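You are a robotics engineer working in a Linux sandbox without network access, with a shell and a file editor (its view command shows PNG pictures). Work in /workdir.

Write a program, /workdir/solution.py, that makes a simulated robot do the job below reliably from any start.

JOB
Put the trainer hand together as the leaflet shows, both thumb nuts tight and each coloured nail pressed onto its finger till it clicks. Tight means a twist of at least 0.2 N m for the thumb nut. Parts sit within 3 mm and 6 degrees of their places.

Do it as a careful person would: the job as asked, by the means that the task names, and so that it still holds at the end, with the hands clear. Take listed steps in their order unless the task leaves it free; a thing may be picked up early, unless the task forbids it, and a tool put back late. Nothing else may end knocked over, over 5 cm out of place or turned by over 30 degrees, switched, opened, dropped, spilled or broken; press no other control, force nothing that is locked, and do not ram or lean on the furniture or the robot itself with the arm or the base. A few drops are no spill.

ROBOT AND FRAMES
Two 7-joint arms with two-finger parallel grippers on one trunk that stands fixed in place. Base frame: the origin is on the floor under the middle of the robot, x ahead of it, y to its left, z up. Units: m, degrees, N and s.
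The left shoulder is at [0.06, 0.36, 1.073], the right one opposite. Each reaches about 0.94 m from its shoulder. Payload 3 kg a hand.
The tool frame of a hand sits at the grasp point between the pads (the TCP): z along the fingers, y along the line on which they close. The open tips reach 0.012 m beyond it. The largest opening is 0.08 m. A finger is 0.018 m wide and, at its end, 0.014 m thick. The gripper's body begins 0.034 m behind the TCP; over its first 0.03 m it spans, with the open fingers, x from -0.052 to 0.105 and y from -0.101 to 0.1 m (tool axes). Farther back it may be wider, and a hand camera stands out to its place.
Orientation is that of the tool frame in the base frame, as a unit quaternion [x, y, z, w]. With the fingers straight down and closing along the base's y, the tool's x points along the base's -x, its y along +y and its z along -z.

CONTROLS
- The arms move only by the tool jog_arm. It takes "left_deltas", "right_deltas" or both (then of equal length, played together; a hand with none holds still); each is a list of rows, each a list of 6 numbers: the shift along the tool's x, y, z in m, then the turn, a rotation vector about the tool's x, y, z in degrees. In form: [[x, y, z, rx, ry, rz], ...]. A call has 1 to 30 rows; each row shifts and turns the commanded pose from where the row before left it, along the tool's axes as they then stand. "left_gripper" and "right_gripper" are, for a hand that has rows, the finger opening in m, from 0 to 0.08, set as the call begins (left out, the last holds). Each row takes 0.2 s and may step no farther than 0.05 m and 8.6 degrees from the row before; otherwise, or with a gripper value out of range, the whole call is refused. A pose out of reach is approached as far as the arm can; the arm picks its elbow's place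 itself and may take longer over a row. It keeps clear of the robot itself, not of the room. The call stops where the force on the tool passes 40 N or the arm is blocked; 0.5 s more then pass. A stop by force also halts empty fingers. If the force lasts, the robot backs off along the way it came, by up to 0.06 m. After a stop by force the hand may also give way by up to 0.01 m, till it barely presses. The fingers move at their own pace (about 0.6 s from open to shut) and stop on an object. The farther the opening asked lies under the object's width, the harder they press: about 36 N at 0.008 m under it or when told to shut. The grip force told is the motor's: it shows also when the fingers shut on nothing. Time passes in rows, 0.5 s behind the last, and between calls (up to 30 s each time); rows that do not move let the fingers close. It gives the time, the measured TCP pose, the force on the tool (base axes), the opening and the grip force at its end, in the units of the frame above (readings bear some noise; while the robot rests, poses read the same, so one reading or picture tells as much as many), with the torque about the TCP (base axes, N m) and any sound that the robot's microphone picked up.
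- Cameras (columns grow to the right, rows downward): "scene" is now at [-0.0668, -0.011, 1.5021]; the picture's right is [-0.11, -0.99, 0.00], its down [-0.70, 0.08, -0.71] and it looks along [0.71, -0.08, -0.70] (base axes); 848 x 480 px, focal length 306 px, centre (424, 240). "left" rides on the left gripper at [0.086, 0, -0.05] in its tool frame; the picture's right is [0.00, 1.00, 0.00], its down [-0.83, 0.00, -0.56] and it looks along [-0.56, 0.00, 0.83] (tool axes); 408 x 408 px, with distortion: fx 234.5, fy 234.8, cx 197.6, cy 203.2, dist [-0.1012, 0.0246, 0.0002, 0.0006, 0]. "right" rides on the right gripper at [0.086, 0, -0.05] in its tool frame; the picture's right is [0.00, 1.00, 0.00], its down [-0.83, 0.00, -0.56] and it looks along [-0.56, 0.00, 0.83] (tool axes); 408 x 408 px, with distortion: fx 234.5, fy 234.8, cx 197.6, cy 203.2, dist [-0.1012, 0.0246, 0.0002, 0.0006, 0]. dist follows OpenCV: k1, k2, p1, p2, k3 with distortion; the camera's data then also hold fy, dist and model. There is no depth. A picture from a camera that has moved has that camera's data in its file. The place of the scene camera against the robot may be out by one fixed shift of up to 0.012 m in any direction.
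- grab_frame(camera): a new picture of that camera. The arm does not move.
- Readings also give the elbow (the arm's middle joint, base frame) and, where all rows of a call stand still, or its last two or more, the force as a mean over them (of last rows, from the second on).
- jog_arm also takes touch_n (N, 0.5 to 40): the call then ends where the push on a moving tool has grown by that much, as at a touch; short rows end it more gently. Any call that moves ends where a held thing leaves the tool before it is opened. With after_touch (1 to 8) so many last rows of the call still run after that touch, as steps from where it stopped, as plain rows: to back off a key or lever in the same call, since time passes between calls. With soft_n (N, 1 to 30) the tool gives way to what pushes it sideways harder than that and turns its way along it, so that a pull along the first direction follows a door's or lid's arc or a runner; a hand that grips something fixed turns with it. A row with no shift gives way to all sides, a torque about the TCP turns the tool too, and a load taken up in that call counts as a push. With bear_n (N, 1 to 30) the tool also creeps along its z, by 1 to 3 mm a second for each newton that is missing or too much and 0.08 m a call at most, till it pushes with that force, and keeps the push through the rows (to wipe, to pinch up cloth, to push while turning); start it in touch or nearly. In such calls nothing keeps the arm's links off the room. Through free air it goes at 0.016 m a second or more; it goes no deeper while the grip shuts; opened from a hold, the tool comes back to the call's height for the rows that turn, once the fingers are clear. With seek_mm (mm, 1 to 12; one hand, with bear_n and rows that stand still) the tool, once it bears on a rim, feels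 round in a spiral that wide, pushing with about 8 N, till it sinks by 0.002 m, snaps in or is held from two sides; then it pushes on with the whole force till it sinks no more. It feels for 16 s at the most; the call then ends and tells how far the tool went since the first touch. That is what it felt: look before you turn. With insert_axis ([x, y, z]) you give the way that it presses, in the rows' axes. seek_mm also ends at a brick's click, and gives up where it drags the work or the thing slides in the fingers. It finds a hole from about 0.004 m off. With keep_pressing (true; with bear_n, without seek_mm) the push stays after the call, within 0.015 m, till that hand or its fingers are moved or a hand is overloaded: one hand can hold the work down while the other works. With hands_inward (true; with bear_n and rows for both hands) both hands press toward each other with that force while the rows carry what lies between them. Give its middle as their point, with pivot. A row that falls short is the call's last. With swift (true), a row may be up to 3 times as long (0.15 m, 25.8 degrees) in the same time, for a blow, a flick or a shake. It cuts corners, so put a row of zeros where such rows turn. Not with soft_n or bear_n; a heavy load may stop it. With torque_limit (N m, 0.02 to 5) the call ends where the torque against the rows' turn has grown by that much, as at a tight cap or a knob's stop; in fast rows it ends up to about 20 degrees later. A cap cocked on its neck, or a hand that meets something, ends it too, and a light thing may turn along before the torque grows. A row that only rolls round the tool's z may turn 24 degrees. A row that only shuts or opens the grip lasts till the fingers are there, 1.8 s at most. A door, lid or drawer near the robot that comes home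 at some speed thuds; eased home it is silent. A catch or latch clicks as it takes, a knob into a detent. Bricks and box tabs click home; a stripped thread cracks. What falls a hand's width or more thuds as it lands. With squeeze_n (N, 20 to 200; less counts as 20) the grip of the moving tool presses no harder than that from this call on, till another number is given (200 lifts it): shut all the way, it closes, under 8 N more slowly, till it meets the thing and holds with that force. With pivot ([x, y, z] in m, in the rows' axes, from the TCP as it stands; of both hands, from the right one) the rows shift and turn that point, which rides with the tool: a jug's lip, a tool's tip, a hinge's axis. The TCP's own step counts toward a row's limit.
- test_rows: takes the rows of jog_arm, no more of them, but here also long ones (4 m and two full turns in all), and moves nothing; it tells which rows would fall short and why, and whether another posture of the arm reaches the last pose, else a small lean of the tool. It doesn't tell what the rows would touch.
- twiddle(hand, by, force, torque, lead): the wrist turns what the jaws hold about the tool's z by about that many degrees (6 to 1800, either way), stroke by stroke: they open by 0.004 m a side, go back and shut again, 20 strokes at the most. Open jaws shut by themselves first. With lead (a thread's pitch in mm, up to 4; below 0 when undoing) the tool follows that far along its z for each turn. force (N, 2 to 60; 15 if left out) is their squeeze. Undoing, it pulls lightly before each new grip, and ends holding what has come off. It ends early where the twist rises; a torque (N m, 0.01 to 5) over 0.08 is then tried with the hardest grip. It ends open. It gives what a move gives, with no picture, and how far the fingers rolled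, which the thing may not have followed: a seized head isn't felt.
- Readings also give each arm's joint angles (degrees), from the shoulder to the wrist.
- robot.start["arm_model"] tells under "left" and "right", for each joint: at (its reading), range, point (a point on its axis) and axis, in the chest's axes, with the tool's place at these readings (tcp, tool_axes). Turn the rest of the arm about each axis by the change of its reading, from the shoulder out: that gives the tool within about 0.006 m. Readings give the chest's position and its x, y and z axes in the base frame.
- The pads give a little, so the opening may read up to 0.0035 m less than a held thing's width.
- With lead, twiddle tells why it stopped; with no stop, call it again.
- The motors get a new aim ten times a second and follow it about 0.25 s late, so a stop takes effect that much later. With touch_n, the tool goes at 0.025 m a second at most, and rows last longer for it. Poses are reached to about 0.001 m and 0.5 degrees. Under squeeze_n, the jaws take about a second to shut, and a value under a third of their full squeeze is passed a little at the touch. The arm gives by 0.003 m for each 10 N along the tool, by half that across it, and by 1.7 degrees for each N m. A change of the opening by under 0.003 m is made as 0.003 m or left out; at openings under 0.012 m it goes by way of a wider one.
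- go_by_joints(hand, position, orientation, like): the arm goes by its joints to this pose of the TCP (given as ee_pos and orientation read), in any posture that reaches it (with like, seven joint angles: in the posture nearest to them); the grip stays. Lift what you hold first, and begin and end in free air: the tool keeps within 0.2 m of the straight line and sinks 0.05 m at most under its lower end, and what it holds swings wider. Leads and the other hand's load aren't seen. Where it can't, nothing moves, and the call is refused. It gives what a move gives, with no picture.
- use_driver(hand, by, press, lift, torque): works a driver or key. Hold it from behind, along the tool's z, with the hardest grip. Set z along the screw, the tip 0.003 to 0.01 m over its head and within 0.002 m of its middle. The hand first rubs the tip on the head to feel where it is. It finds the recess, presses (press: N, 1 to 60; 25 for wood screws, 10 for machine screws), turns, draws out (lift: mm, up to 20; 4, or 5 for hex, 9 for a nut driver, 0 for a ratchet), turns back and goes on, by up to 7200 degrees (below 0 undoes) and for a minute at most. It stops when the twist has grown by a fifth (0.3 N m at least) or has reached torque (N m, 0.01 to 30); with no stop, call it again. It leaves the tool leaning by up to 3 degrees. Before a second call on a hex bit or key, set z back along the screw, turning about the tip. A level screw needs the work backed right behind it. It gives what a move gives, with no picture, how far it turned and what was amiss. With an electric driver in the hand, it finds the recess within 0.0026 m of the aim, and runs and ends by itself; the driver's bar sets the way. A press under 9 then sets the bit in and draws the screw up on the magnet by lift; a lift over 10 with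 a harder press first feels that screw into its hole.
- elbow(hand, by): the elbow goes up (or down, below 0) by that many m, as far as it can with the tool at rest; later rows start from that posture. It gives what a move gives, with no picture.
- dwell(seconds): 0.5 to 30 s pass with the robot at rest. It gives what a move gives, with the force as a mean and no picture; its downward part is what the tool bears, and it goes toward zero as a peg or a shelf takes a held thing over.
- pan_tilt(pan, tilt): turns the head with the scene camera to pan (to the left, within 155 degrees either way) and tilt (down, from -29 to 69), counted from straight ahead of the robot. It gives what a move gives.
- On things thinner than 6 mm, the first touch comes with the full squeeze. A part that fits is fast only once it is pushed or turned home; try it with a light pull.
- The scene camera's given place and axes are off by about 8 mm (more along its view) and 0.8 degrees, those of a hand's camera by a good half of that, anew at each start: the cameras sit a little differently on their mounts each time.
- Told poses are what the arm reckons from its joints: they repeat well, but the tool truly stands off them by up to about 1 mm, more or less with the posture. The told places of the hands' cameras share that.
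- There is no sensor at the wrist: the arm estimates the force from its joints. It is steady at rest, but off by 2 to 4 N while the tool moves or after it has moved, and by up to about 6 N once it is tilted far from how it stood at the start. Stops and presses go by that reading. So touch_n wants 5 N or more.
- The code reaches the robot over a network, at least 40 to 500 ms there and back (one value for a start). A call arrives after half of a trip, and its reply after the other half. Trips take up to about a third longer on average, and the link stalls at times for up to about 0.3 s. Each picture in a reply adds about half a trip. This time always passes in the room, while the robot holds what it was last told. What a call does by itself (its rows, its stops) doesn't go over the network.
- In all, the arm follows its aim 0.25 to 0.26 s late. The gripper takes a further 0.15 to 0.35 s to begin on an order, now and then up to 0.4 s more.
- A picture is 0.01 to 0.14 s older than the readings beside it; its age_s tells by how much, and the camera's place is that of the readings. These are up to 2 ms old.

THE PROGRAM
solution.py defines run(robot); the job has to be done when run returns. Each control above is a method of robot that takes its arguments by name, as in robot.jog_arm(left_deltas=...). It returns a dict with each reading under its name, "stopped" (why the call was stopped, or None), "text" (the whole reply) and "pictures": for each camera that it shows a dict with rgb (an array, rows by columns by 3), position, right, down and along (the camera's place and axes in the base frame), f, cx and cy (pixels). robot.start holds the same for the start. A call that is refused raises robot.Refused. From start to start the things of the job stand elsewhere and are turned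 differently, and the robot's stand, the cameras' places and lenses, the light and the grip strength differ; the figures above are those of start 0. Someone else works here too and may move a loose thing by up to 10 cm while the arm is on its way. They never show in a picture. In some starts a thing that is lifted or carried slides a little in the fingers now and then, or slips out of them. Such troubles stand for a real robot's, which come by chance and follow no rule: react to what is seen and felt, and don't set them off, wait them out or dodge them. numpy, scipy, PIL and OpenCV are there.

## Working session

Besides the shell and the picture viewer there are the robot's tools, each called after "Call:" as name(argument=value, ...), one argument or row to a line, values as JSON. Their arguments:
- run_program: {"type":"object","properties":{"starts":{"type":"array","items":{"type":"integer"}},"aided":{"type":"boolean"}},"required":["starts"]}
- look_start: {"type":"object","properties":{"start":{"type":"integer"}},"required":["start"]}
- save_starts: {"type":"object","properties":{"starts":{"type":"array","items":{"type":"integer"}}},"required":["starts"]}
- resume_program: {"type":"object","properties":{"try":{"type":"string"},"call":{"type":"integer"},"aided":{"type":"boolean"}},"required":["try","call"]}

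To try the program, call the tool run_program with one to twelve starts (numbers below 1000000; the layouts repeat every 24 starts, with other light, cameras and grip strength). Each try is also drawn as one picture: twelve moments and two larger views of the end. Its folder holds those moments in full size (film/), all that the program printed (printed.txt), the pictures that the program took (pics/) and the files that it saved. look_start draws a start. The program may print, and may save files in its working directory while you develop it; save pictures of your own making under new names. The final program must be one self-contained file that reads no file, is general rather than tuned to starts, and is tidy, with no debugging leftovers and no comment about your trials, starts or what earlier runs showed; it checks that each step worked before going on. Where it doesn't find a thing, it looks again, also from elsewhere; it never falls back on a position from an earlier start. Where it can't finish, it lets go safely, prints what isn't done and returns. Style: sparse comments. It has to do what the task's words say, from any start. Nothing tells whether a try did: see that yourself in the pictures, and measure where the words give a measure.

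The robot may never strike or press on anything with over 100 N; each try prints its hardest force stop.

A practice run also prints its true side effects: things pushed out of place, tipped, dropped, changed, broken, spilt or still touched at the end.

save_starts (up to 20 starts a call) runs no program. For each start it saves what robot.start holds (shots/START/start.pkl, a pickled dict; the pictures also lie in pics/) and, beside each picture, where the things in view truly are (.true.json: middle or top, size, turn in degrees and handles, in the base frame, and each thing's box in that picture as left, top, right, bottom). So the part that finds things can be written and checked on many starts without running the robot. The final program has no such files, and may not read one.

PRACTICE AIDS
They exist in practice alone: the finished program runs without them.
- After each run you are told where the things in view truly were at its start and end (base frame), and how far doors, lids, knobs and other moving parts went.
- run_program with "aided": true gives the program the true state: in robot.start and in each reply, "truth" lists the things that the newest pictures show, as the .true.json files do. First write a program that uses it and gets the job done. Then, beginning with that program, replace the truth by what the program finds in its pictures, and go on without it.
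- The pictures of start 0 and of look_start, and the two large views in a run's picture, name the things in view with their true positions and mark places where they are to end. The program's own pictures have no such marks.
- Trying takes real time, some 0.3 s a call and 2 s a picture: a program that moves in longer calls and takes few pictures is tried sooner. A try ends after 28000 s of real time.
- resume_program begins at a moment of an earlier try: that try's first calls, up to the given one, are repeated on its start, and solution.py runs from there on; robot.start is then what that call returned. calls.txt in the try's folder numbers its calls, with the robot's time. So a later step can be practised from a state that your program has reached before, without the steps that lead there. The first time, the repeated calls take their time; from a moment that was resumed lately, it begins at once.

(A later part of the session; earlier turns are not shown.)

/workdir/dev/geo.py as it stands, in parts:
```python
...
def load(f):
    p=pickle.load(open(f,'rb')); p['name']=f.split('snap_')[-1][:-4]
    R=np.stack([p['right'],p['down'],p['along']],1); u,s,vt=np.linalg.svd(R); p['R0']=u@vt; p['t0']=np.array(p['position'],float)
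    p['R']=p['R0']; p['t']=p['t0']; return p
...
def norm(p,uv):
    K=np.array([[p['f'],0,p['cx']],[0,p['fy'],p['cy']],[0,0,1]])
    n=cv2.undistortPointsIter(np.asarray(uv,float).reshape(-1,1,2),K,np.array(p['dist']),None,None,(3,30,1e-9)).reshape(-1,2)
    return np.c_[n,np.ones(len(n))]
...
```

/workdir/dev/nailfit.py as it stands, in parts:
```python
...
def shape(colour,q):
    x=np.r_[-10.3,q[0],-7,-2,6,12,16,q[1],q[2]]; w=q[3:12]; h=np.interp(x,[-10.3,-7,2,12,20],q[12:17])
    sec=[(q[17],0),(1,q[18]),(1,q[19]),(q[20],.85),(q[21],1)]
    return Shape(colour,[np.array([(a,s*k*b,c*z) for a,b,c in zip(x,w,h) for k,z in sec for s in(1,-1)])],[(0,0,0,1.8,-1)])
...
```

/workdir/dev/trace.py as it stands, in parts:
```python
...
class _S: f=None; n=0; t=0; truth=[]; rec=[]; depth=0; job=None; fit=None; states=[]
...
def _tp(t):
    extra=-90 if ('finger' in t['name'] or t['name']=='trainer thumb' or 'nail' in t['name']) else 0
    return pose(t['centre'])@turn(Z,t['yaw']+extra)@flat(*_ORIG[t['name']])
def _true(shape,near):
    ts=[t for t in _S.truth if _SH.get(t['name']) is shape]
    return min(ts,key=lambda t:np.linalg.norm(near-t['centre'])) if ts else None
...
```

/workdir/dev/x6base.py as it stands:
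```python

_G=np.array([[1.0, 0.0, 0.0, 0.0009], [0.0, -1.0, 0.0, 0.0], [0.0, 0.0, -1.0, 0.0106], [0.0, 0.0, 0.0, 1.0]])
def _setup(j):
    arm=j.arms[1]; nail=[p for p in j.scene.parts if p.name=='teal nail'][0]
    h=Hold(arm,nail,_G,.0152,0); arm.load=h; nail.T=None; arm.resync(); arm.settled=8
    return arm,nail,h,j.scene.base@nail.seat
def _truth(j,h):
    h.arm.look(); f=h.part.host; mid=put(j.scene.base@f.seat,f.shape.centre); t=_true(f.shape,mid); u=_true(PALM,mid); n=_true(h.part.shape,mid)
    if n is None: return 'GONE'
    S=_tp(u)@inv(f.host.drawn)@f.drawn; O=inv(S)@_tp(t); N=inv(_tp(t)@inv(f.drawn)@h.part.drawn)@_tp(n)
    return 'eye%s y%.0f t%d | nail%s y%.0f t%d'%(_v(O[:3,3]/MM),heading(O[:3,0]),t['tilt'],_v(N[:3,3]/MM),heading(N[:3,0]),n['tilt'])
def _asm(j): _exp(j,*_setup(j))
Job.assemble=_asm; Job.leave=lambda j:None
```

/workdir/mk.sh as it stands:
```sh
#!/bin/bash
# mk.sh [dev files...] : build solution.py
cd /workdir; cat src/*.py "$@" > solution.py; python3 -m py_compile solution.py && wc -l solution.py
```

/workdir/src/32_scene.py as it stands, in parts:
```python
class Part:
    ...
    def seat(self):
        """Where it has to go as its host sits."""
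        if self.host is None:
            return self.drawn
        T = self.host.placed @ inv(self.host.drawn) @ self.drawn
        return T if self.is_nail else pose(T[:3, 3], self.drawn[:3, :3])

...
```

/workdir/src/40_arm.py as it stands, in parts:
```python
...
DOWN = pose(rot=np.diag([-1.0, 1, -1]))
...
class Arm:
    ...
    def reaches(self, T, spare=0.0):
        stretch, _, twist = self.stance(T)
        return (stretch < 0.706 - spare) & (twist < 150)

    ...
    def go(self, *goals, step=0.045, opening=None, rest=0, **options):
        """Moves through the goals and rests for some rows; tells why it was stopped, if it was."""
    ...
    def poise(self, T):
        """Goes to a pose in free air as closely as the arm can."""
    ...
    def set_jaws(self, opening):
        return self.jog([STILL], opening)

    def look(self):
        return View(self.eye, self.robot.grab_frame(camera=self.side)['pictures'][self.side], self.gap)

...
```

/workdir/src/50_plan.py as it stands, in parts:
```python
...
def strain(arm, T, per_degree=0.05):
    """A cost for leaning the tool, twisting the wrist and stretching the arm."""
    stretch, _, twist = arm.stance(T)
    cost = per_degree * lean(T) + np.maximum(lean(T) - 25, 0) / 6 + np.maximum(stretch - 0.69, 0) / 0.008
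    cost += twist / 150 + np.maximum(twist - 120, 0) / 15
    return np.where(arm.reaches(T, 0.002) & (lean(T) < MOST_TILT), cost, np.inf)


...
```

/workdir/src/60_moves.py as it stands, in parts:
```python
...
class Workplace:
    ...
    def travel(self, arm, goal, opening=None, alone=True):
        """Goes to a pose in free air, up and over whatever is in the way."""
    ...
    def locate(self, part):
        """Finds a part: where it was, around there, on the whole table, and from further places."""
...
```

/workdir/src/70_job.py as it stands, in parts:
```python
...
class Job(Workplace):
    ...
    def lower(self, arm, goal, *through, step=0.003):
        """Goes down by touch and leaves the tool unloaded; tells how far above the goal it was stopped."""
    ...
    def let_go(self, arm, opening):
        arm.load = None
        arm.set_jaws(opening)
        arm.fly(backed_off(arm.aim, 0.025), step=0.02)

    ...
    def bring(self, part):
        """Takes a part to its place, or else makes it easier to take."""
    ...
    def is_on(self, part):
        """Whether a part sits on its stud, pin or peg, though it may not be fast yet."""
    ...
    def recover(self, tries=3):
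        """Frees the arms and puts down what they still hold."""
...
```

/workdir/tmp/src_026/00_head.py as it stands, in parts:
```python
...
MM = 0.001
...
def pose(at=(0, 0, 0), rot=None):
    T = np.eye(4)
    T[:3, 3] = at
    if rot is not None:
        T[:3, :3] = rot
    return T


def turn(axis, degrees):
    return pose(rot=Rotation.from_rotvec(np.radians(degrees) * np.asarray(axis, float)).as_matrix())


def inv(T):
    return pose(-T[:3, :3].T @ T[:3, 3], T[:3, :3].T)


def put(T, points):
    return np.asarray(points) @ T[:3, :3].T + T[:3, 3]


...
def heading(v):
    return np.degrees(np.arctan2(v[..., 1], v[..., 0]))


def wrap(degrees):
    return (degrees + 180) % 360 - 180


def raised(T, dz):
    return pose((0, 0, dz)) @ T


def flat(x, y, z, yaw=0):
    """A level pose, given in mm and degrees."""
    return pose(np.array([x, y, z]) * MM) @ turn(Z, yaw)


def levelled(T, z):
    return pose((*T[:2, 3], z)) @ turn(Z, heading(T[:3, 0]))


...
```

View /workdir/tmp/a.png

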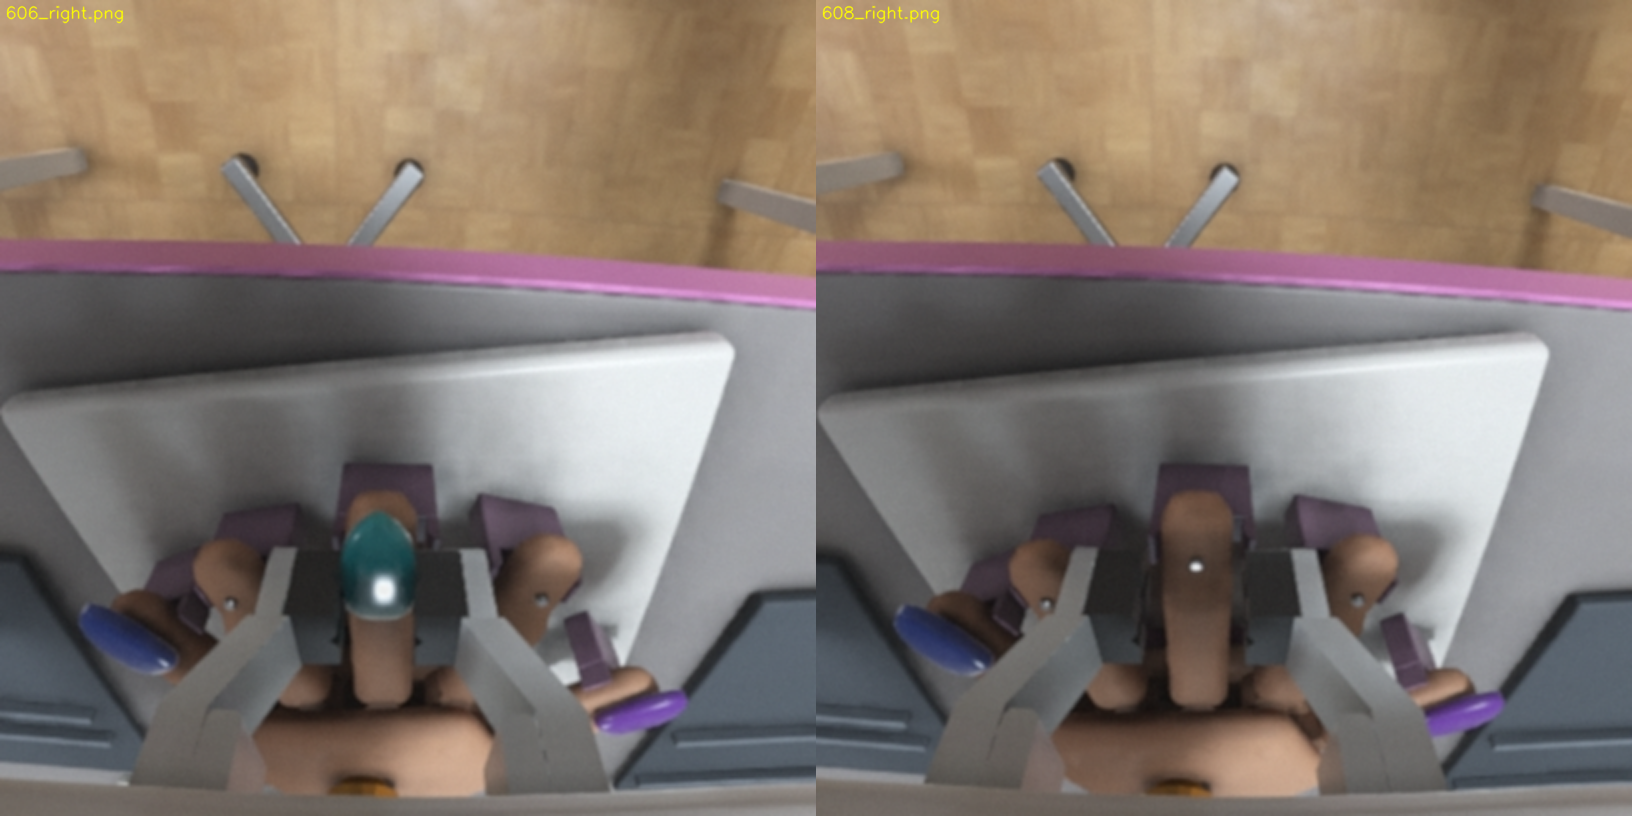

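```bash
cd /workdir && cat > dev/x7.py <<'E'

def _now(arm,shape,near):
    _S.truth=arm.reply['truth']; return _true(shape,near)
def _catch(j,nail):
    for _ in range(6):
        try:
            j.locate(nail)
            if j.is_on(nail): return True
            j.bring(nail)
        except Trouble as e: j.recover()
    return False
def _drops(j,nail,N,rng,out,modes,box):
    f=nail.host; k=0
    while k<N:
        try:
            if not _catch(j,nail): return
        except Lost: return
        arm=j.active; S=j.scene.base@nail.seat; S=levelled(S,S[2,3]); mid=put(j.scene.base@f.seat,f.shape.centre)
        Gs=[pose((.002,0,.012))@turn(Z,a)@DOWN for a in (0,180)]
        G=min(Gs,key=lambda G:float(strain(arm,S@G)))
        if not arm.reaches(S@G,.002): return
        def state():
            n=_now(arm,nail.shape,mid); t=_now(arm,f.shape,mid)
            if n is None or t is None: return None
            F=_tp(t); N_=inv(F@inv(f.drawn)@nail.drawn)@_tp(n)
            return dict(p=N_[:3,3]/MM,yaw=heading(N_[:3,0]),tilt=n['tilt'],F=F,ny=heading(_tp(n)[:3,0]),fy=heading(F[:3,0]),c=np.array(n['centre']))
        j.travel(arm,raised(S@G,.012),.0212); arm.look(); arm.set_jaws(.0212); s=state()
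        while k<N and s is not None:
            k+=1; y0=heading(S[:3,0])
            arm.go(S@flat(0,0,1.3,wrap(s['ny']-y0))@G,step=.008); arm.set_jaws(0)
            ref=arm.at@inv(G); s0=state()
            arm.go(raised(arm.aim,.009),step=.005); s1=state()
            mode=modes[rng.integers(len(modes))]; o=rng.uniform(*box)
            R=pose(ref[:3,3])@turn(Z,s1['fy'])
            try: arm.poise(R@flat(*o,mode or 3)@G)
            except Trouble: pass
            if not mode: j.lower(arm,raised(arm.aim,-.0032),step=.002)
            off=put(inv(R),(arm.at@inv(G))[:3,3])/MM; s2=state()
            arm.set_jaws(.0212); s=state()
            jump=s is not None and np.linalg.norm((s['F']-s1['F'])[:2,3])>.0035
            kind='GONE' if s is None or np.linalg.norm(s['p'])>12 else 'JUMP' if jump else 'ok' if s['tilt']<3 and np.linalg.norm(s['p'][:2])<3 and s['p'][2]<2.6 else 'miss'
            out.write('%s %s mode %.1f off %.2f %.2f %.2f %s '%(nail.name.split()[0],kind,mode,*off,_S.n)+('' if s is None else 'p %.1f %.1f %.1f tilt %d dyaw %.0f pull %.1f eye %.1f'%(*s['p'],s['tilt'],wrap(s['ny']-s2['ny']),np.linalg.norm((s0['F']-s1['F'])[:2,3])/MM,np.linalg.norm((s['F']-s1['F'])[:2,3])/MM))+'\n'); out.flush()
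            if kind!='ok' or abs(s['yaw'])>12:
                arm.go(raised(arm.aim,.03),step=.02)
                if kind=='JUMP' or s is None or s['c'][2]<.7: return
                if kind=='GONE': nail.T=None; nail.last=s['c']
                break
        if s is None: return
    arm.go(raised(arm.aim,.03),step=.02)
E
cat > dev/x6.py <<'E'
def _exp(j,arm,nail,h,seat):
    arm.look(); arm.poise(pose(seat[:3,:3]@(np.array([1.2,-.5,0])*MM))@arm.at); nail.T=seat; j.let_go(arm,.0212)
    out=open('drops.txt','w'); rng=np.random.default_rng(0)
    for nail in j.scene.steps[-1][2:]:
        _drops(j,nail,40,rng,out,(4.2,2.0),((-1.3,-1),(1.3,1)))
E
./mk.sh dev/trace.py dev/_state.py dev/x6base.py dev/x7.py dev/x6.py
```

```text
2249 solution.py
```

Call:
resume_program(
  try="039_start6",
  call=548,
  aided=true,
)

```text
start 6: the program ran to its end; ended at 1228 s after 25 calls; force stops 0; side effects: hand nail2 is still touched; picture: runs/041_start6/film.png
truly, at the start (base frame, m): trainer hand base middle [0.768, -0.025, 0.777], turned -82.0 degrees; hand cushion middle [0.837, 0.165, 0.76], turned -87.0 degrees; trainer palm middle [0.83, 0.254, 0.766], turned -87.0 degrees; trainer hand back middle [0.825, 0.355, 0.76], turned -87.0 degrees; wrist cuff middle [0.653, 0.334, 0.755], turned -2.0 degrees; trainer thumb middle [0.639, -0.411, 0.748], turned 144.0 degrees; trainer medium finger middle [0.81, -0.21, 0.763], turned -90.0 degrees; trainer long finger middle [0.797, -0.256, 0.763], turned 104.0 degrees; trainer medium finger middle [0.796, -0.416, 0.763], turned -81.0 degrees; trainer short finger middle [0.758, -0.33, 0.756], turned 166.0 degrees; thumb nut middle [0.66, 0.248, 0.749], turned -176.0 degrees; thumb nut middle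 [0.708, 0.288, 0.755], turned 151.0 degrees; purple trainer nail middle [0.701, -0.31, 0.763], turned -90.0 degrees; red trainer nail middle [0.701, -0.41, 0.763], turned -90.0 degrees; teal trainer nail middle [0.701, -0.21, 0.763], turned -90.0 degrees; yellow trainer nail middle [0.701, -0.26, 0.763], turned -90.0 degrees
truly, at the end (base frame, m): trainer hand base middle [0.683, -0.031, 0.777], turned -82.0 degrees; hand cushion middle [0.735, -0.036, 0.759], turned -82.0 degrees; trainer palm middle [0.734, -0.031, 0.775], turned -82.0 degrees; trainer hand back middle [0.733, -0.031, 0.791], turned -82.0 degrees; trainer thumb middle [0.696, 0.03, 0.781], turned -140.0 degrees; trainer medium finger middle [0.652, -0.064, 0.781], turned -74.0 degrees; trainer long finger middle [0.641, -0.034, 0.781], turned -88.0 degrees; trainer medium finger middle [0.646, -0.003, 0.781], turned -103.0 degrees; trainer short finger middle [0.666, -0.09, 0.781], turned -61.0 degrees; thumb nut middle [0.717, -0.039, 0.803], turned 110.0 degrees; purple trainer nail middle [0.677, 0.052, 0.788], turned -140.0 degrees; teal trainer nail middle [0.598, -0.035, 0.791], turned -89.0 degrees; blue trainer nail middle [0.641, -0.104, 0.788], turned -59.0 degrees; pink mailer front wall middle [0.667, 0.02, 0.576], turned to 0.0 degrees (shut 90.0, open 0.0); pink mailer right front ear middle [0.668, -0.095, 0.576], turned to -0.0 degrees (shut 90.0, open 0.0); pink mailer left front ear middle [0.668, 0.135, 0.576], turned to -0.0 degrees (shut 90.0, open 0.0)
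truly, parts that move: pink mailer front wall turns from 90 (shut) to 0 (open) degrees: 0 at the start, 0 to 0 on the way, 0 at the end; pink mailer right front ear turns from 90 (shut) to 0 (open) degrees: -0 at the start, -0 to -0 on the way, -0 at the end; pink mailer left front ear turns from 90 (shut) to 0 (open) degrees: -0 at the start, -0 to -0 on the way, -0 at the end
a.at[:3,3]-T[:3,3])/MM),_aim(_S.job,a.load,a.at))
                                                                ~~~~^^^^^^^^^^^^^^^^^^^^
  File "solution.py", line 2119, in _aim
    p=h.part; seat=j.scene.base@p.seat; mid=put(seat,p.shape.centre); t=_true(p.shape,mid); host=p.host.shape if p.host else BASE; u=_true(host,mid)
      ^^^^^^
AttributeError: 'NoneType' object has no attribute 'part'

sim 1228 s, cpu 1 s, calls 22
```

```bash
cd /workdir; wc -l runs/041_start6/drops.txt; head -30 runs/041_start6/drops.txt; grep -v " ok " runs/041_start6/drops.txt
```

```text
0 runs/041_start6/drops.txt
```

```bash
cd /workdir && sed -i 's/try: arm.poise(R@flat(\*o,mode or 3)@G)/try: _poise(arm,R@flat(*o,mode or 3)@G)/' dev/x7.py && ./mk.sh dev/trace.py dev/_state.py dev/x6base.py dev/x7.py dev/x6.py
```

```text
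2249 solution.py
```

Call:
resume_program(
  try="039_start6",
  call=548,
  aided=true,
)

```text
start 6: the program ran to its end; ended at 2536 s after 1011 calls; force stops 0; side effects: hand nail1 on the floor; picture: runs/042_start6/film.png
truly, at the start (base frame, m): trainer hand base middle [0.768, -0.025, 0.777], turned -82.0 degrees; hand cushion middle [0.837, 0.165, 0.76], turned -87.0 degrees; trainer palm middle [0.83, 0.254, 0.766], turned -87.0 degrees; trainer hand back middle [0.825, 0.355, 0.76], turned -87.0 degrees; wrist cuff middle [0.653, 0.334, 0.755], turned -2.0 degrees; trainer thumb middle [0.639, -0.411, 0.748], turned 144.0 degrees; trainer medium finger middle [0.81, -0.21, 0.763], turned -90.0 degrees; trainer long finger middle [0.797, -0.256, 0.763], turned 104.0 degrees; trainer medium finger middle [0.796, -0.416, 0.763], turned -81.0 degrees; trainer short finger middle [0.758, -0.33, 0.756], turned 166.0 degrees; thumb nut middle [0.66, 0.248, 0.749], turned -176.0 degrees; thumb nut middle [0.708, 0.288, 0.755], turned 151.0 degrees; purple trainer nail middle [0.701, -0.31, 0.763], turned -90.0 degrees; red trainer nail middle [0.701, -0.41, 0.763], turned -90.0 degrees; teal trainer nail middle [0.701, -0.21, 0.763], turned -90.0 degrees; yellow trainer nail middle [0.701, -0.26, 0.763], turned -90.0 degrees
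truly, at the end (base frame, m): trainer hand base middle [0.686, -0.031, 0.777], turned -82.0 degrees; hand cushion middle [0.737, -0.036, 0.759], turned -83.0 degrees; trainer palm middle [0.736, -0.031, 0.775], turned -82.0 degrees; trainer hand back middle [0.735, -0.031, 0.791], turned -82.0 degrees; wrist cuff middle [0.775, -0.03, 0.791], turned 99.0 degrees; trainer thumb middle [0.698, 0.03, 0.781], turned -140.0 degrees; trainer medium finger middle [0.654, -0.064, 0.781], turned -74.0 degrees; trainer long finger middle [0.628, -0.031, 0.777], turned -82.0 degrees; trainer medium finger middle [0.64, 0.003, 0.781], turned -93.0 degrees; trainer short finger middle [0.668, -0.09, 0.781], turned -61.0 degrees; thumb nut middle [0.719, -0.038, 0.803], turned 110.0 degrees; thumb nut middle [0.775, -0.03, 0.808], turned 143.0 degrees; purple trainer nail middle [0.679, 0.053, 0.788], turned -140.0 degrees; red trainer nail middle [-0.145, -0.477, 0.003], turned -65.0 degrees; teal trainer nail middle [0.59, -0.036, 0.797], turned -100.0 degrees; yellow trainer nail middle [0.633, -0.102, 0.757], turned -154.0 degrees
truly, parts that move: pink mailer front wall turns from 90 (shut) to 0 (open) degrees: 0 at the start, 0 to 0 on the way, 0 at the end; pink mailer right front ear turns from 90 (shut) to 0 (open) degrees: -0 at the start, -0 to -0 on the way, -0 at the end; pink mailer left front ear turns from 90 (shut) to 0 (open) degrees: -0 at the start, -0 to -0 on the way, -0 at the end; nail bar stool seat turns from 0 (shut) to 360 (open) degrees: 0 at the start, 0 to 0 on the way, 0 at the end
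Not done: teal nail, red nail, yellow nail
sim 2536 s, cpu 30 s, calls 1008
```

```bash
cd /workdir; wc -l runs/042_start6/drops.txt; head -20 runs/042_start6/drops.txt; grep -v " ok " runs/042_start6/drops.txt
```

```text
78 runs/042_start6/drops.txt
teal miss mode 2.0 off -0.34 -1.16 2.20 27 p -0.1 2.2 2.6 tilt 9 dyaw 1 pull 0.0 eye 1.0
teal ok mode 2.0 off -1.09 0.38 2.30 80 p 0.9 -0.1 1.6 tilt 0 dyaw -1 pull 0.0 eye 1.3
teal ok mode 2.0 off 0.60 0.44 2.60 90 p 0.9 0.2 1.6 tilt 0 dyaw 1 pull 0.0 eye 0.8
teal ok mode 2.0 off 0.32 1.14 2.00 97 p -0.1 -0.5 1.6 tilt 0 dyaw 3 pull 0.0 eye 1.2
teal ok mode 4.2 off -1.10 0.26 4.10 106 p -0.1 -0.2 1.6 tilt 0 dyaw 2 pull 0.0 eye 0.0
teal JUMP mode 2.0 off -0.58 0.98 2.48 119 p 0.2 0.3 2.6 tilt 1 dyaw 0 pull 0.0 eye 9.5
red ok mode 2.0 off 1.09 0.18 1.80 162 p -0.2 -0.0 0.6 tilt 0 dyaw 0 pull 0.0 eye 0.0
red ok mode 4.2 off -0.19 -0.01 3.80 169 p 0.0 -0.7 1.6 tilt 0 dyaw 0 pull 1.0 eye 0.0
red ok mode 4.2 off -0.89 0.66 4.00 175 p 0.8 0.2 1.6 tilt 0 dyaw 1 pull 0.0 eye 1.0
red ok mode 4.2 off 0.41 0.01 4.00 180 p 0.8 0.2 1.6 tilt 0 dyaw 0 pull 0.0 eye 0.0
red miss mode 2.0 off 1.23 0.91 2.00 185 p 4.4 2.8 0.6 tilt 14 dyaw 0 pull 0.0 eye 0.7
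red ok mode 4.2 off 1.19 0.10 4.20 232 p -0.2 0.1 1.6 tilt 0 dyaw 0 pull 0.0 eye 0.0
red ok mode 2.0 off -0.61 -0.45 2.30 240 p 0.0 -0.7 1.6 tilt 0 dyaw -2 pull 0.0 eye 0.0
red ok mode 2.0 off 0.46 0.15 1.90 247 p -0.2 0.1 1.6 tilt 0 dyaw 0 pull 0.0 eye 0.0
red ok mode 4.2 off -0.11 0.90 4.60 253 p 1.0 -1.0 1.6 tilt 0 dyaw 4 pull 0.0 eye 0.0
red ok mode 4.2 off 1.25 -0.39 3.90 258 p 0.0 -0.7 1.6 tilt 0 dyaw -2 pull 0.0 eye 1.0
red ok mode 2.0 off -0.57 0.09 2.20 263 p 0.0 -1.0 1.6 tilt 0 dyaw 1 pull 0.0 eye 0.0
red ok mode 2.0 off -0.86 -0.28 2.20 273 p 0.8 -0.3 1.6 tilt 0 dyaw 0 pull 0.0 eye 1.0
red ok mode 4.2 off -0.40 -0.44 4.80 288 p 0.0 -0.7 1.6 tilt 0 dyaw 0 pull 0.0 eye 0.0
red ok mode 2.0 off -0.96 0.16 2.21 297 p 0.9 0.1 1.6 tilt 0 dyaw -11 pull 0.0 eye 1.3
teal miss mode 2.0 off -0.34 -1.16 2.20 27 p -0.1 2.2 2.6 tilt 9 dyaw 1 pull 0.0 eye 1.0
teal JUMP mode 2.0 off -0.58 0.98 2.48 119 p 0.2 0.3 2.6 tilt 1 dyaw 0 pull 0.0 eye 9.5
red miss mode 2.0 off 1.23 0.91 2.00 185 p 4.4 2.8 0.6 tilt 14 dyaw 0 pull 0.0 eye 0.7
red miss mode 2.0 off -0.61 -0.98 1.80 363 p 1.1 7.4 -0.4 tilt 42 dyaw 7 pull 0.0 eye 1.0
red miss mode 2.0 off 1.09 0.13 1.60 497 p 2.2 -0.8 2.6 tilt 5 dyaw 0 pull 0.0 eye 1.0
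red JUMP mode 2.0 off 0.91 0.90 2.20 572 p 1.1 0.9 1.6 tilt 0 dyaw 10 pull 0.0 eye 5.4
yellow miss mode 2.0 off -0.40 0.83 2.00 681 p 1.7 2.9 1.6 tilt 14 dyaw 0 pull 0.0 eye 0.7
yellow GONE mode 4.2 off -0.95 1.42 3.80 1006 p -1.5 35.4 -28.4 tilt 167 dyaw -81 pull 0.0 eye 0.0
```

```bash
cd /workdir && cat > dev/t23.py <<'E'
import pickle,sys,numpy as np
d=pickle.load(open(f'runs/{sys.argv[1]}/rec.pkl','rb')); keys=sys.argv[4:]
for i in range(int(sys.argv[2])-1,int(sys.argv[3])):
    name,k,r=d['rec'][i]
    h='left' if 'left_deltas' in k else 'right'
    if name!='jog_arm': continue
    print(i+1,len(k[h+'_deltas']),k.get(h+'_gripper',''),' '.join('%s y%d t%d'%(tuple(int(round(v*1000)) for v in t['centre']),t['yaw'],t['tilt']) for t in r.get('truth',[]) if any(q in t['name'] for q in keys)),'|',np.round(np.array(r[h+'_ee_pos'])*1000,1),r[h+'_force'],r[h+'_finger_gap'],r.get('heard') or '')
E
python3 dev/t23.py 042_start6 106 121 teal long; echo; python3 dev/t23.py 042_start6 564 575 red medium; echo;  python3 dev/t23.py 042_start6 999 1008 yellow medium; grep -n "HEARD" runs/042_start6/trace.txt | cut -c1-150; awk '{print $4,$2}' runs/042_start6/drops.txt | sort | uniq -c
```

```text
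106 1 0.0212 (640, -33, 781) y-90 t0 (597, -33, 789) y-88 t0 | [599.5 -33.2 802.3] [2.5, -0.5, -0.2] 0.021 
107 1  (640, -33, 781) y-90 t0 (597, -33, 789) y-88 t0 | [598.7 -32.8 797.8] [0.6, -0.6, 0.1] 0.021 
108 1 0.0 (640, -33, 781) y-90 t0 (597, -33, 789) y-88 t0 | [598.6 -33.1 798. ] [0.6, -0.7, 0.2] 0.015 
109 2  (640, -33, 781) y-90 t0 (597, -33, 798) y-88 t0 | [598.4 -33.3 806.7] [0.9, -0.9, -1.0] 0.015 
110 1  (638, -29, 782) y-82 t0 (595, -35, 791) y-90 t4 | [597.  -34.3 799.8] [-6.1, -0.4, 1.2] 0.015 
111 1  (638, -30, 782) y-82 t0 (595, -35, 790) y-90 t4 | [597.  -34.3 799.6] [-6.4, -0.6, 0.4] 0.015 
112 1  (638, -29, 782) y-82 t0 (595, -34, 790) y-90 t4 | [597.2 -34.2 799.5] [-8.4, -1.5, 0.7] 0.015 
113 1  (638, -30, 782) y-82 t0 (596, -35, 790) y-90 t3 | [597.2 -34.3 799.6] [-11.1, -0.9, 1.8] 0.015 
114 1  (638, -30, 782) y-82 t0 (596, -35, 790) y-90 t3 | [597.3 -34.3 799.5] [-10.9, -1.1, 1.4] 0.015 
115 1  (638, -30, 782) y-82 t0 (596, -35, 790) y-90 t3 | [597.5 -34.9 799.1] [-12.3, -1.7, 0.9] 0.015 
116 1  (638, -30, 782) y-82 t1 (596, -35, 791) y-90 t3 | [597.7 -34.4 799.5] [-12.3, -1.8, 1.2] 0.015 
117 1  (638, -29, 782) y-82 t1 (596, -34, 791) y-90 t3 | [597.7 -34.3 799.6] [-12.0, -1.9, 1.2] 0.015 
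118 1  (640, -29, 782) y-82 t1 (598, -34, 791) y-90 t3 | [599.3 -34.  800.5] [-10.7, -2.5, 0.3] 0.015 
119 1 0.0212 (639, -29, 782) y-83 t1 (596, -34, 791) y-90 t1 | [598.3 -34.1 800.3] [0.5, -1.3, 0.2] 0.021 
120 2  (639, -29, 782) y-83 t1 (596, -34, 791) y-90 t1 | [604.8 -31.1 830.9] [0.4, 0.5, -1.9] 0.021 
121 12  (639, -29, 782) y-83 t1 (596, -34, 791) y-90 t1 | [499.  450.6 979.9] [1.0, 0.2, -0.4] 0.021 

564 1 0.0 (654, -64, 781) y-75 t0 (648, -2, 781) y-104 t0 (613, 6, 789) y-104 t0 | [615.    5.8 797.2] [1.2, -0.2, 1.2] 0.015 
565 2  (654, -64, 781) y-75 t0 (648, -2, 781) y-104 t0 (613, 7, 799) y-104 t0 | [614.8   6.3 806.4] [0.5, -1.0, -1.3] 0.015 
566 1  (654, -64, 781) y-75 t0 (647, -1, 781) y-104 t0 (612, 8, 792) y-104 t0 | [614.    7.  799.3] [1.2, -1.9, 0.4] 0.015 
567 1 0.0212 (654, -64, 781) y-75 t0 (647, -1, 781) y-104 t0 (612, 8, 789) y-104 t0 | [614.    7.1 799.5] [1.0, -1.7, 0.2] 0.021 
568 1  (654, -64, 781) y-75 t0 (647, -1, 781) y-104 t0 (612, 8, 789) y-104 t0 | [614.8   6.  797.9] [1.9, -2.2, 0.1] 0.021 
569 1 0.0 (654, -64, 781) y-75 t0 (647, -2, 781) y-103 t0 (612, 7, 790) y-105 t0 | [614.8   6.  798. ] [1.9, -2.2, 0.1] 0.015 
570 2  (654, -64, 781) y-75 t0 (647, -2, 781) y-103 t0 (612, 7, 798) y-105 t0 | [615.    6.3 806.7] [1.8, -0.2, -0.5] 0.015 
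571 1  (654, -64, 781) y-75 t0 (648, 0, 782) y-98 t0 (611, 6, 792) y-104 t0 | [613.7   5.3 800.2] [1.3, 1.1, 0.4] 0.015 
572 1 0.0212 (654, -64, 781) y-75 t0 (648, 0, 782) y-98 t0 (611, 4, 790) y-94 t0 | [613.7   5.2 800.2] [1.3, 1.0, 0.2] 0.021 
573 2  (654, -64, 781) y-75 t0 (648, 0, 782) y-98 t0 (611, 4, 790) y-94 t0 | [613.7   5.3 829.7] [1.4, -0.4, -0.9] 0.021 
574 11  (654, -64, 781) y-75 t0 (648, 0, 782) y-98 t0 (611, 4, 790) y-94 t0 | [500.8 449.5 979.2] [0.7, -0.2, 0.7] 0.021 
575 8 0.08 (654, -64, 781) y-75 t0 (648, 0, 782) y-98 t0 (611, 4, 790) y-94 t0 | [ 736. -294.  817.] [-2.8, 0.7, 0.3] 0.08 

999 1 0.0 (654, -64, 781) y-74 t0 (640, 3, 781) y-93 t0 (619, -74, 789) y-74 t0 | [621.3 -73.3 798.7] [-0.2, 1.6, 3.2] 0.015 
1000 2  (654, -64, 781) y-74 t0 (640, 3, 781) y-93 t0 (619, -74, 798) y-74 t0 | [621.1 -73.1 807.3] [0.2, 0.2, 0.4] 0.015 
1001 1  (654, -64, 781) y-74 t0 (640, 3, 781) y-93 t0 (621, -74, 793) y-74 t2 | [622.5 -73.5 802.6] [-1.4, 0.4, 0.9] 0.015 
1002 1  (654, -64, 781) y-74 t0 (640, 3, 781) y-93 t0 (622, -74, 793) y-74 t2 | [622.5 -73.4 802.7] [-1.1, 0.6, 1.1] 0.015 
1003 1  (654, -64, 781) y-74 t0 (640, 3, 781) y-93 t0 (621, -74, 793) y-74 t2 | [622.5 -73.4 802.6] [-1.3, 0.4, 1.0] 0.015 
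1004 1  (654, -64, 781) y-74 t0 (640, 3, 781) y-93 t0 (621, -75, 793) y-74 t2 | [622.6 -74.5 802.5] [-1.0, 0.6, -0.1] 0.015 
1005 1  (654, -64, 781) y-74 t0 (640, 3, 781) y-93 t0 (621, -75, 793) y-74 t2 | [622.6 -74.4 802.5] [-0.8, 0.6, -0.2] 0.015 
1006 1 0.0212 (654, -64, 781) y-74 t0 (640, 3, 781) y-93 t0 (633, -102, 759) y-155 t167 | [622.6 -74.4 802.5] [-0.9, 0.8, -0.1] 0.021 
1007 2  (654, -64, 781) y-74 t0 (640, 3, 781) y-93 t0 (633, -102, 757) y-154 t179 | [623.  -73.8 832.6] [-1.5, 1.4, 0.7] 0.021 
1008 2  (654, -64, 781) y-74 t0 (640, 3, 781) y-93 t0 (633, -102, 757) y-154 t179 | [622.5 -73.9 863. ] [-1.6, 0.4, -1.5] 0.021 
123: 658  2107 ~ jog_arm {} None HEARD thud, thud F (-1,1,1) z67.4 gap15.0 []
      2 2.0 JUMP
      5 2.0 miss
     35 2.0 ok
      1 4.2 GONE
     35 4.2 ok
```

```bash
cd /workdir && grep "mode 4.2" runs/042_start6/drops.txt | awk '{printf "%s %s (%s,%s,%s) dy%s\n",substr($1,1,1),$2,$6,$7,$8,$17}' | sort -t, -k2 -n | paste - - - ; python3 dev/t23.py 042_start6 650 660 red yellow medium | cut -c1-200; cat dev/t22.py
```

```text
r ok (-0.79,-1.14,4.20) dy2	y ok (-0.01,-0.86,4.10) dy-3	y ok (0.97,-0.84,3.90) dy-2
y ok (0.02,-0.66,4.40) dy-6	y ok (1.27,-0.65,4.10) dy-7	r ok (-0.40,-0.44,4.80) dy0
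y ok (0.63,-0.40,4.60) dy-2	r ok (1.25,-0.39,3.90) dy-2	y ok (-0.88,-0.29,4.30) dy-3
y ok (0.94,-0.27,4.22) dy-1	y ok (0.36,-0.21,4.00) dy2	r ok (1.42,-0.13,4.50) dy-1
y ok (-0.37,-0.13,4.70) dy0	y ok (0.84,-0.08,4.60) dy7	y ok (1.28,-0.08,4.40) dy-2
r ok (0.10,-0.03,4.60) dy0	r ok (-0.19,-0.01,3.80) dy0	r ok (0.41,0.01,4.00) dy0
r ok (1.19,0.10,4.20) dy0	t ok (-1.10,0.26,4.10) dy2	y ok (1.22,0.26,4.30) dy7
y ok (-1.18,0.30,4.20) dy1	y ok (-0.82,0.47,4.10) dy9	y ok (0.81,0.51,4.20) dy2
y ok (-1.38,0.53,4.31) dy-2	y ok (-1.01,0.61,3.90) dy0	r ok (0.27,0.65,4.40) dy2
r ok (-0.89,0.66,4.00) dy1	y ok (0.53,0.74,4.60) dy13	r ok (-0.17,0.88,4.30) dy-1
r ok (-0.11,0.90,4.60) dy4	r ok (-0.02,0.92,4.10) dy7	y ok (-0.03,1.02,4.00) dy3
y ok (-0.54,1.02,3.92) dy7	y ok (-0.80,1.03,3.80) dy-5	y GONE (-0.95,1.42,3.80) dy-81
650 1 0.0212 (654, -64, 781) y-74 t0 (647, 0, 782) y-97 t0 (611, 4, 789) y-93 t0 (619, -74, 789) y-79 t0 | [622.  -73.5 801.1] [-1.3, 0.8, 0.7] 0.021 
651 1  (654, -64, 781) y-74 t0 (647, 0, 782) y-97 t0 (611, 4, 789) y-93 t0 (619, -74, 789) y-79 t0 | [620.4 -72.8 798.4] [-1.2, 0.9, 0.4] 0.021 
652 1 0.0 (654, -64, 781) y-74 t0 (647, 0, 782) y-96 t0 (611, 4, 789) y-93 t0 (619, -73, 789) y-79 t0 | [620.5 -72.7 798.7] [-1.1, 0.9, 0.3] 0.015 
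653 2  (654, -64, 781) y-74 t0 (647, 0, 782) y-96 t0 (611, 4, 789) y-93 t0 (619, -73, 798) y-79 t0 | [620.4 -72.8 807.5] [-1.4, -0.9, -0.1] 0.015 
654 1  (654, -64, 781) y-74 t0 (647, 0, 782) y-96 t0 (611, 4, 789) y-93 t0 (621, -74, 794) y-74 t1 | [622.  -73.1 803. ] [-1.1, 0.5, 0.8] 0.015 
655 1 0.0212 (655, -64, 781) y-75 t0 (647, 0, 782) y-96 t0 (611, 4, 789) y-93 t0 (619, -74, 789) y-76 t0 | [621.9 -72.9 803.1] [-1.1, 0.8, 0.9] 0.021 
656 1  (655, -64, 781) y-75 t0 (647, 0, 782) y-96 t0 (611, 4, 789) y-93 t0 (619, -74, 789) y-76 t0 | [620.4 -72.5 798.2] [-2.5, 0.7, 1.9] 0.021 
657 1 0.0 (655, -64, 781) y-75 t0 (640, 3, 781) y-93 t0 (599, 8, 792) y-98 t9 (619, -73, 789) y-75 t0 | [620.6 -72.8 798.2] [-2.6, 0.9, 1.6] 0.015 
658 2  (655, -64, 781) y-75 t0 (640, 3, 781) y-93 t0 (-66, -398, 33) y62 t98 (619, -73, 799) y-75 t0 | [620.5 -72.8 807.4] [-1.1, 0.9, 1.3] 0.015 thud, thud
659 1  (655, -64, 782) y-75 t1 (640, 3, 781) y-93 t0 (-145, -477, 3) y-65 t0 (620, -73, 791) y-75 t1 | [621.4 -72.7 799.9] [-2.0, -0.2, 0.3] 0.015 
660 1  (655, -64, 782) y-75 t1 (640, 3, 781) y-93 t0 (-145, -477, 3) y-65 t0 (620, -74, 791) y-75 t0 | [621.4 -72.9 800.1] [-1.2, -0.5, 0.4] 0.015 
exec(open('/workdir/dev/fin.py').read().split("if __name__")[0])
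import re
rows={}; M={}
for d in sorted(sum([glob.glob(f'/workdir/runs/{a}_start*') for a in sys.argv[1:]],[])):
    rec=pickle.load(open(d+'/rec.pkl','rb'))['rec']; acc={}
    for n,k,r in rec:
        if n=='grab_frame' and r.get('truth'):
            for p in PARTS:
                if not p.host: continue
                for u in [t for t in r['truth'] if _SH.get(t['name']) is p.host.shape and t['tilt']<2]:
                    S=true_pose(u)@inv(p.host.drawn)@p.drawn
                    for t in r['truth']:
                        if _SH.get(t['name']) is p.shape and t['tilt']<2:
                            o=(inv(S)@true_pose(t))[:3,3]/MM
                            if np.linalg.norm(o)<5: acc.setdefault(p.name,[]).append(o[:2])
    for k,v in acc.items(): rows.setdefault(k,[]).append(np.mean(v,0))
    for l in open(d+'/trace.txt'):
        m=re.search(r'pick (.+?) [lr] G',l)
        if m: cur=m.group(1); first=True
        m=re.search(r'(thread|poise) (\w+).*miss\(([-\d.]+),([-\d.]+)\)',l)
        if m and first and abs(float(m.group(3)))<9: M.setdefault(cur,[]).append((float(m.group(3)),float(m.group(4)))); first=False
for k,v in rows.items():
    v=np.array(v); m=np.array(M[k]); print(k,'seated',v.mean(0).round(1),v.std(0).round(1),'aim',len(m),m.mean(0).round(1),m.std(0).round(1))
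```

```bash
cd /workdir && cat > dev/t24.py <<'E'
# nail releases: true offset of the held nail from where it was caught
import pickle,sys,glob,numpy as np
rows=[]
for d in sorted(sum([glob.glob(f'/workdir/runs/{a}_start*') for a in sys.argv[1:]],[])):
    rec=pickle.load(open(d+'/rec.pkl','rb'))['rec']
    for i,(n,k,r) in enumerate(rec):
        h='left' if 'left_deltas' in k else 'right'
        if n!='jog_arm' or not .017<k.get(h+'_gripper',0)<.023 or len(k[h+'_deltas'])!=1: continue
        p=rec[i-1][2]
        if not .013<p.get(h+'_finger_gap',0)<.0165: continue
        tcp=np.array(p[h+'_ee_pos'])
        def near(r,key,lim):
            ts=[t for t in r['truth'] if key(t['name']) and np.linalg.norm(t['centre']-tcp)<lim]
            return ts
        a=near(p,lambda s:'trainer nail' in s,.02)
        if not a: continue
        a=a[0]; b=[t for t in r['truth'] if t['name']==a['name']][0]
        fs=[t for t in near(p,lambda s:'finger' in s or s=='trainer thumb',.06) if abs((t['yaw']-a['yaw']+180)%360-180)<5 and t['centre'][2]>.778]
        if not fs: continue
        f=fs[0]; g=min([t for t in r['truth'] if t['name']==f['name']],key=lambda t:np.linalg.norm(np.subtract(t['centre'],f['centre'])))
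        y=np.radians(f['yaw']-90); R=np.array([[np.cos(y),np.sin(y),0],[-np.sin(y),np.cos(y),0],[0,0,1]])
        dy=(b['yaw']-a['yaw']+180)%360-180
        o=R@(np.subtract(a['centre'],b['centre']))*1000; m=R@np.subtract(g['centre'],f['centre'])*1000
        o[1]+=5.7*np.radians(dy); o[:2]+=m[:2]*(1,1.8)
        rows.append((d.split('/')[-1],a['name'].split()[0],h[0],*o,(a['centre'][2]-f['centre'][2])*1000,dy,(a['yaw']-f['yaw']+180)%360-180,b['tilt'],a['tilt']))
A=np.array([r[3:] for r in rows],float); ok=(A[:,6]<3)&(abs(A[:,0])<4)
np.set_printoptions(precision=2,suppress=True)
print(len(rows),'caught',ok.sum(),'along across fall zrel dyaw yaw0 tilt tilt0'); print(A[ok].mean(0),A[ok].std(0))
for key in sorted({r[1] for r in rows})+['l','r']:
    s=np.array([key in r[1:3] for r in rows])&ok
    if s.any(): print(key,s.sum(),A[s].mean(0)[:6],A[s].std(0)[:6])
print('zrel',np.unique(A[:,3].round(),return_counts=True))
for r,o in zip(rows,ok):
    if not o: print(r[:3],np.array(r[3:]))
E
python3 dev/t24.py 039; python3 dev/t22.py 039
```

```text
70 caught 63 along across fall zrel dyaw yaw0 tilt tilt0
[-0.64  0.09  3.37 11.41 -0.14 -0.21  0.    2.05] [0.82 0.84 0.74 0.61 2.59 0.8  0.   1.4 ]
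blue 7 [-1.03 -0.36  3.43 11.43 -0.71  0.14] [0.67 0.79 0.49 0.49 2.43 0.64]
purple 14 [-0.28 -0.21  3.07 11.07 -0.71 -0.29] [0.79 0.82 0.59 0.59 2.89 0.96]
red 13 [-0.49  0.11  3.46 11.46  0.08 -0.15] [0.79 0.85 0.63 0.63 1.98 0.53]
teal 13 [-0.89  0.14  3.69 11.69 -0.23 -0.62] [0.68 0.41 0.46 0.46 2.66 0.84]
yellow 16 [-0.68  0.5   3.25 11.44  0.5   0.  ] [0.87 0.93 1.03 0.61 2.6  0.71]
l 8 [-0.42 -0.06  3.63 11.63 -0.62 -0.38] [0.54 0.38 0.7  0.7  0.99 1.32]
r 55 [-0.67  0.12  3.33 11.38 -0.07 -0.18] [0.85 0.89 0.74 0.59 2.74 0.69]
zrel (array([10., 11., 12., 13.]), array([ 3, 37, 29,  1]))
('039_start1', 'teal', 'r') [ -7.52   1.21   5.    11.   -17.     0.    14.     2.  ]
('039_start10', 'yellow', 'r') [ 1.14  0.96  3.   12.    0.    0.   14.    1.  ]
('039_start15', 'teal', 'r') [-0.37  2.48  2.   11.   -5.   -1.    8.    2.  ]
('039_start21', 'red', 'r') [ 0.26  2.02  3.   12.   -2.    1.   10.    2.  ]
('039_start6', 'teal', 'r') [-378.58   59.98  784.     11.    128.      0.    136.      0.  ]
('039_start64', 'blue', 'r') [-0.28 -0.64  2.   11.    1.    0.   14.    1.  ]
('039_start64', 'teal', 'r') [-0.62  2.54  3.   11.   -4.    0.   21.    1.  ]
thumb seated [ 0.3 -0.3] [0.3 0.2] aim 12 [-0.4 -0.2] [0.9 0.5]
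little finger seated [-0.2 -0.6] [0.2 0.3] aim 13 [-1.1 -0.3] [0.9 0.5]
middle finger seated [-0.  -0.3] [0.3 0.2] aim 12 [-0.9 -0.3] [0.6 0.8]
index finger seated [-0.  -0.2] [0.3 0.5] aim 13 [-1.8 -0.8] [0.9 1. ]
ring finger seated [-0.  -0.6] [0.3 0.3] aim 12 [-2.1 -0.4] [0.7 0.7]
purple nail seated [ 0.2 -0. ] [0.3 0.4] aim 14 [ 0.  -0.4] [0.7 0.6]
teal nail seated [0.4 0.1] [0.4 0.3] aim 17 [-0.7 -0.1] [0.9 0.6]
red nail seated [0.1 0.2] [0.3 0.5] aim 14 [-0.  -0.2] [0.6 0.6]
yellow nail seated [ 0.4 -0. ] [0.3 0.6] aim 17 [-0.4 -0.1] [0.7 0.8]
blue nail seated [ 0.4 -0. ] [0.4 0.2] aim 9 [-0.7  0.1] [1.  0.8]
```

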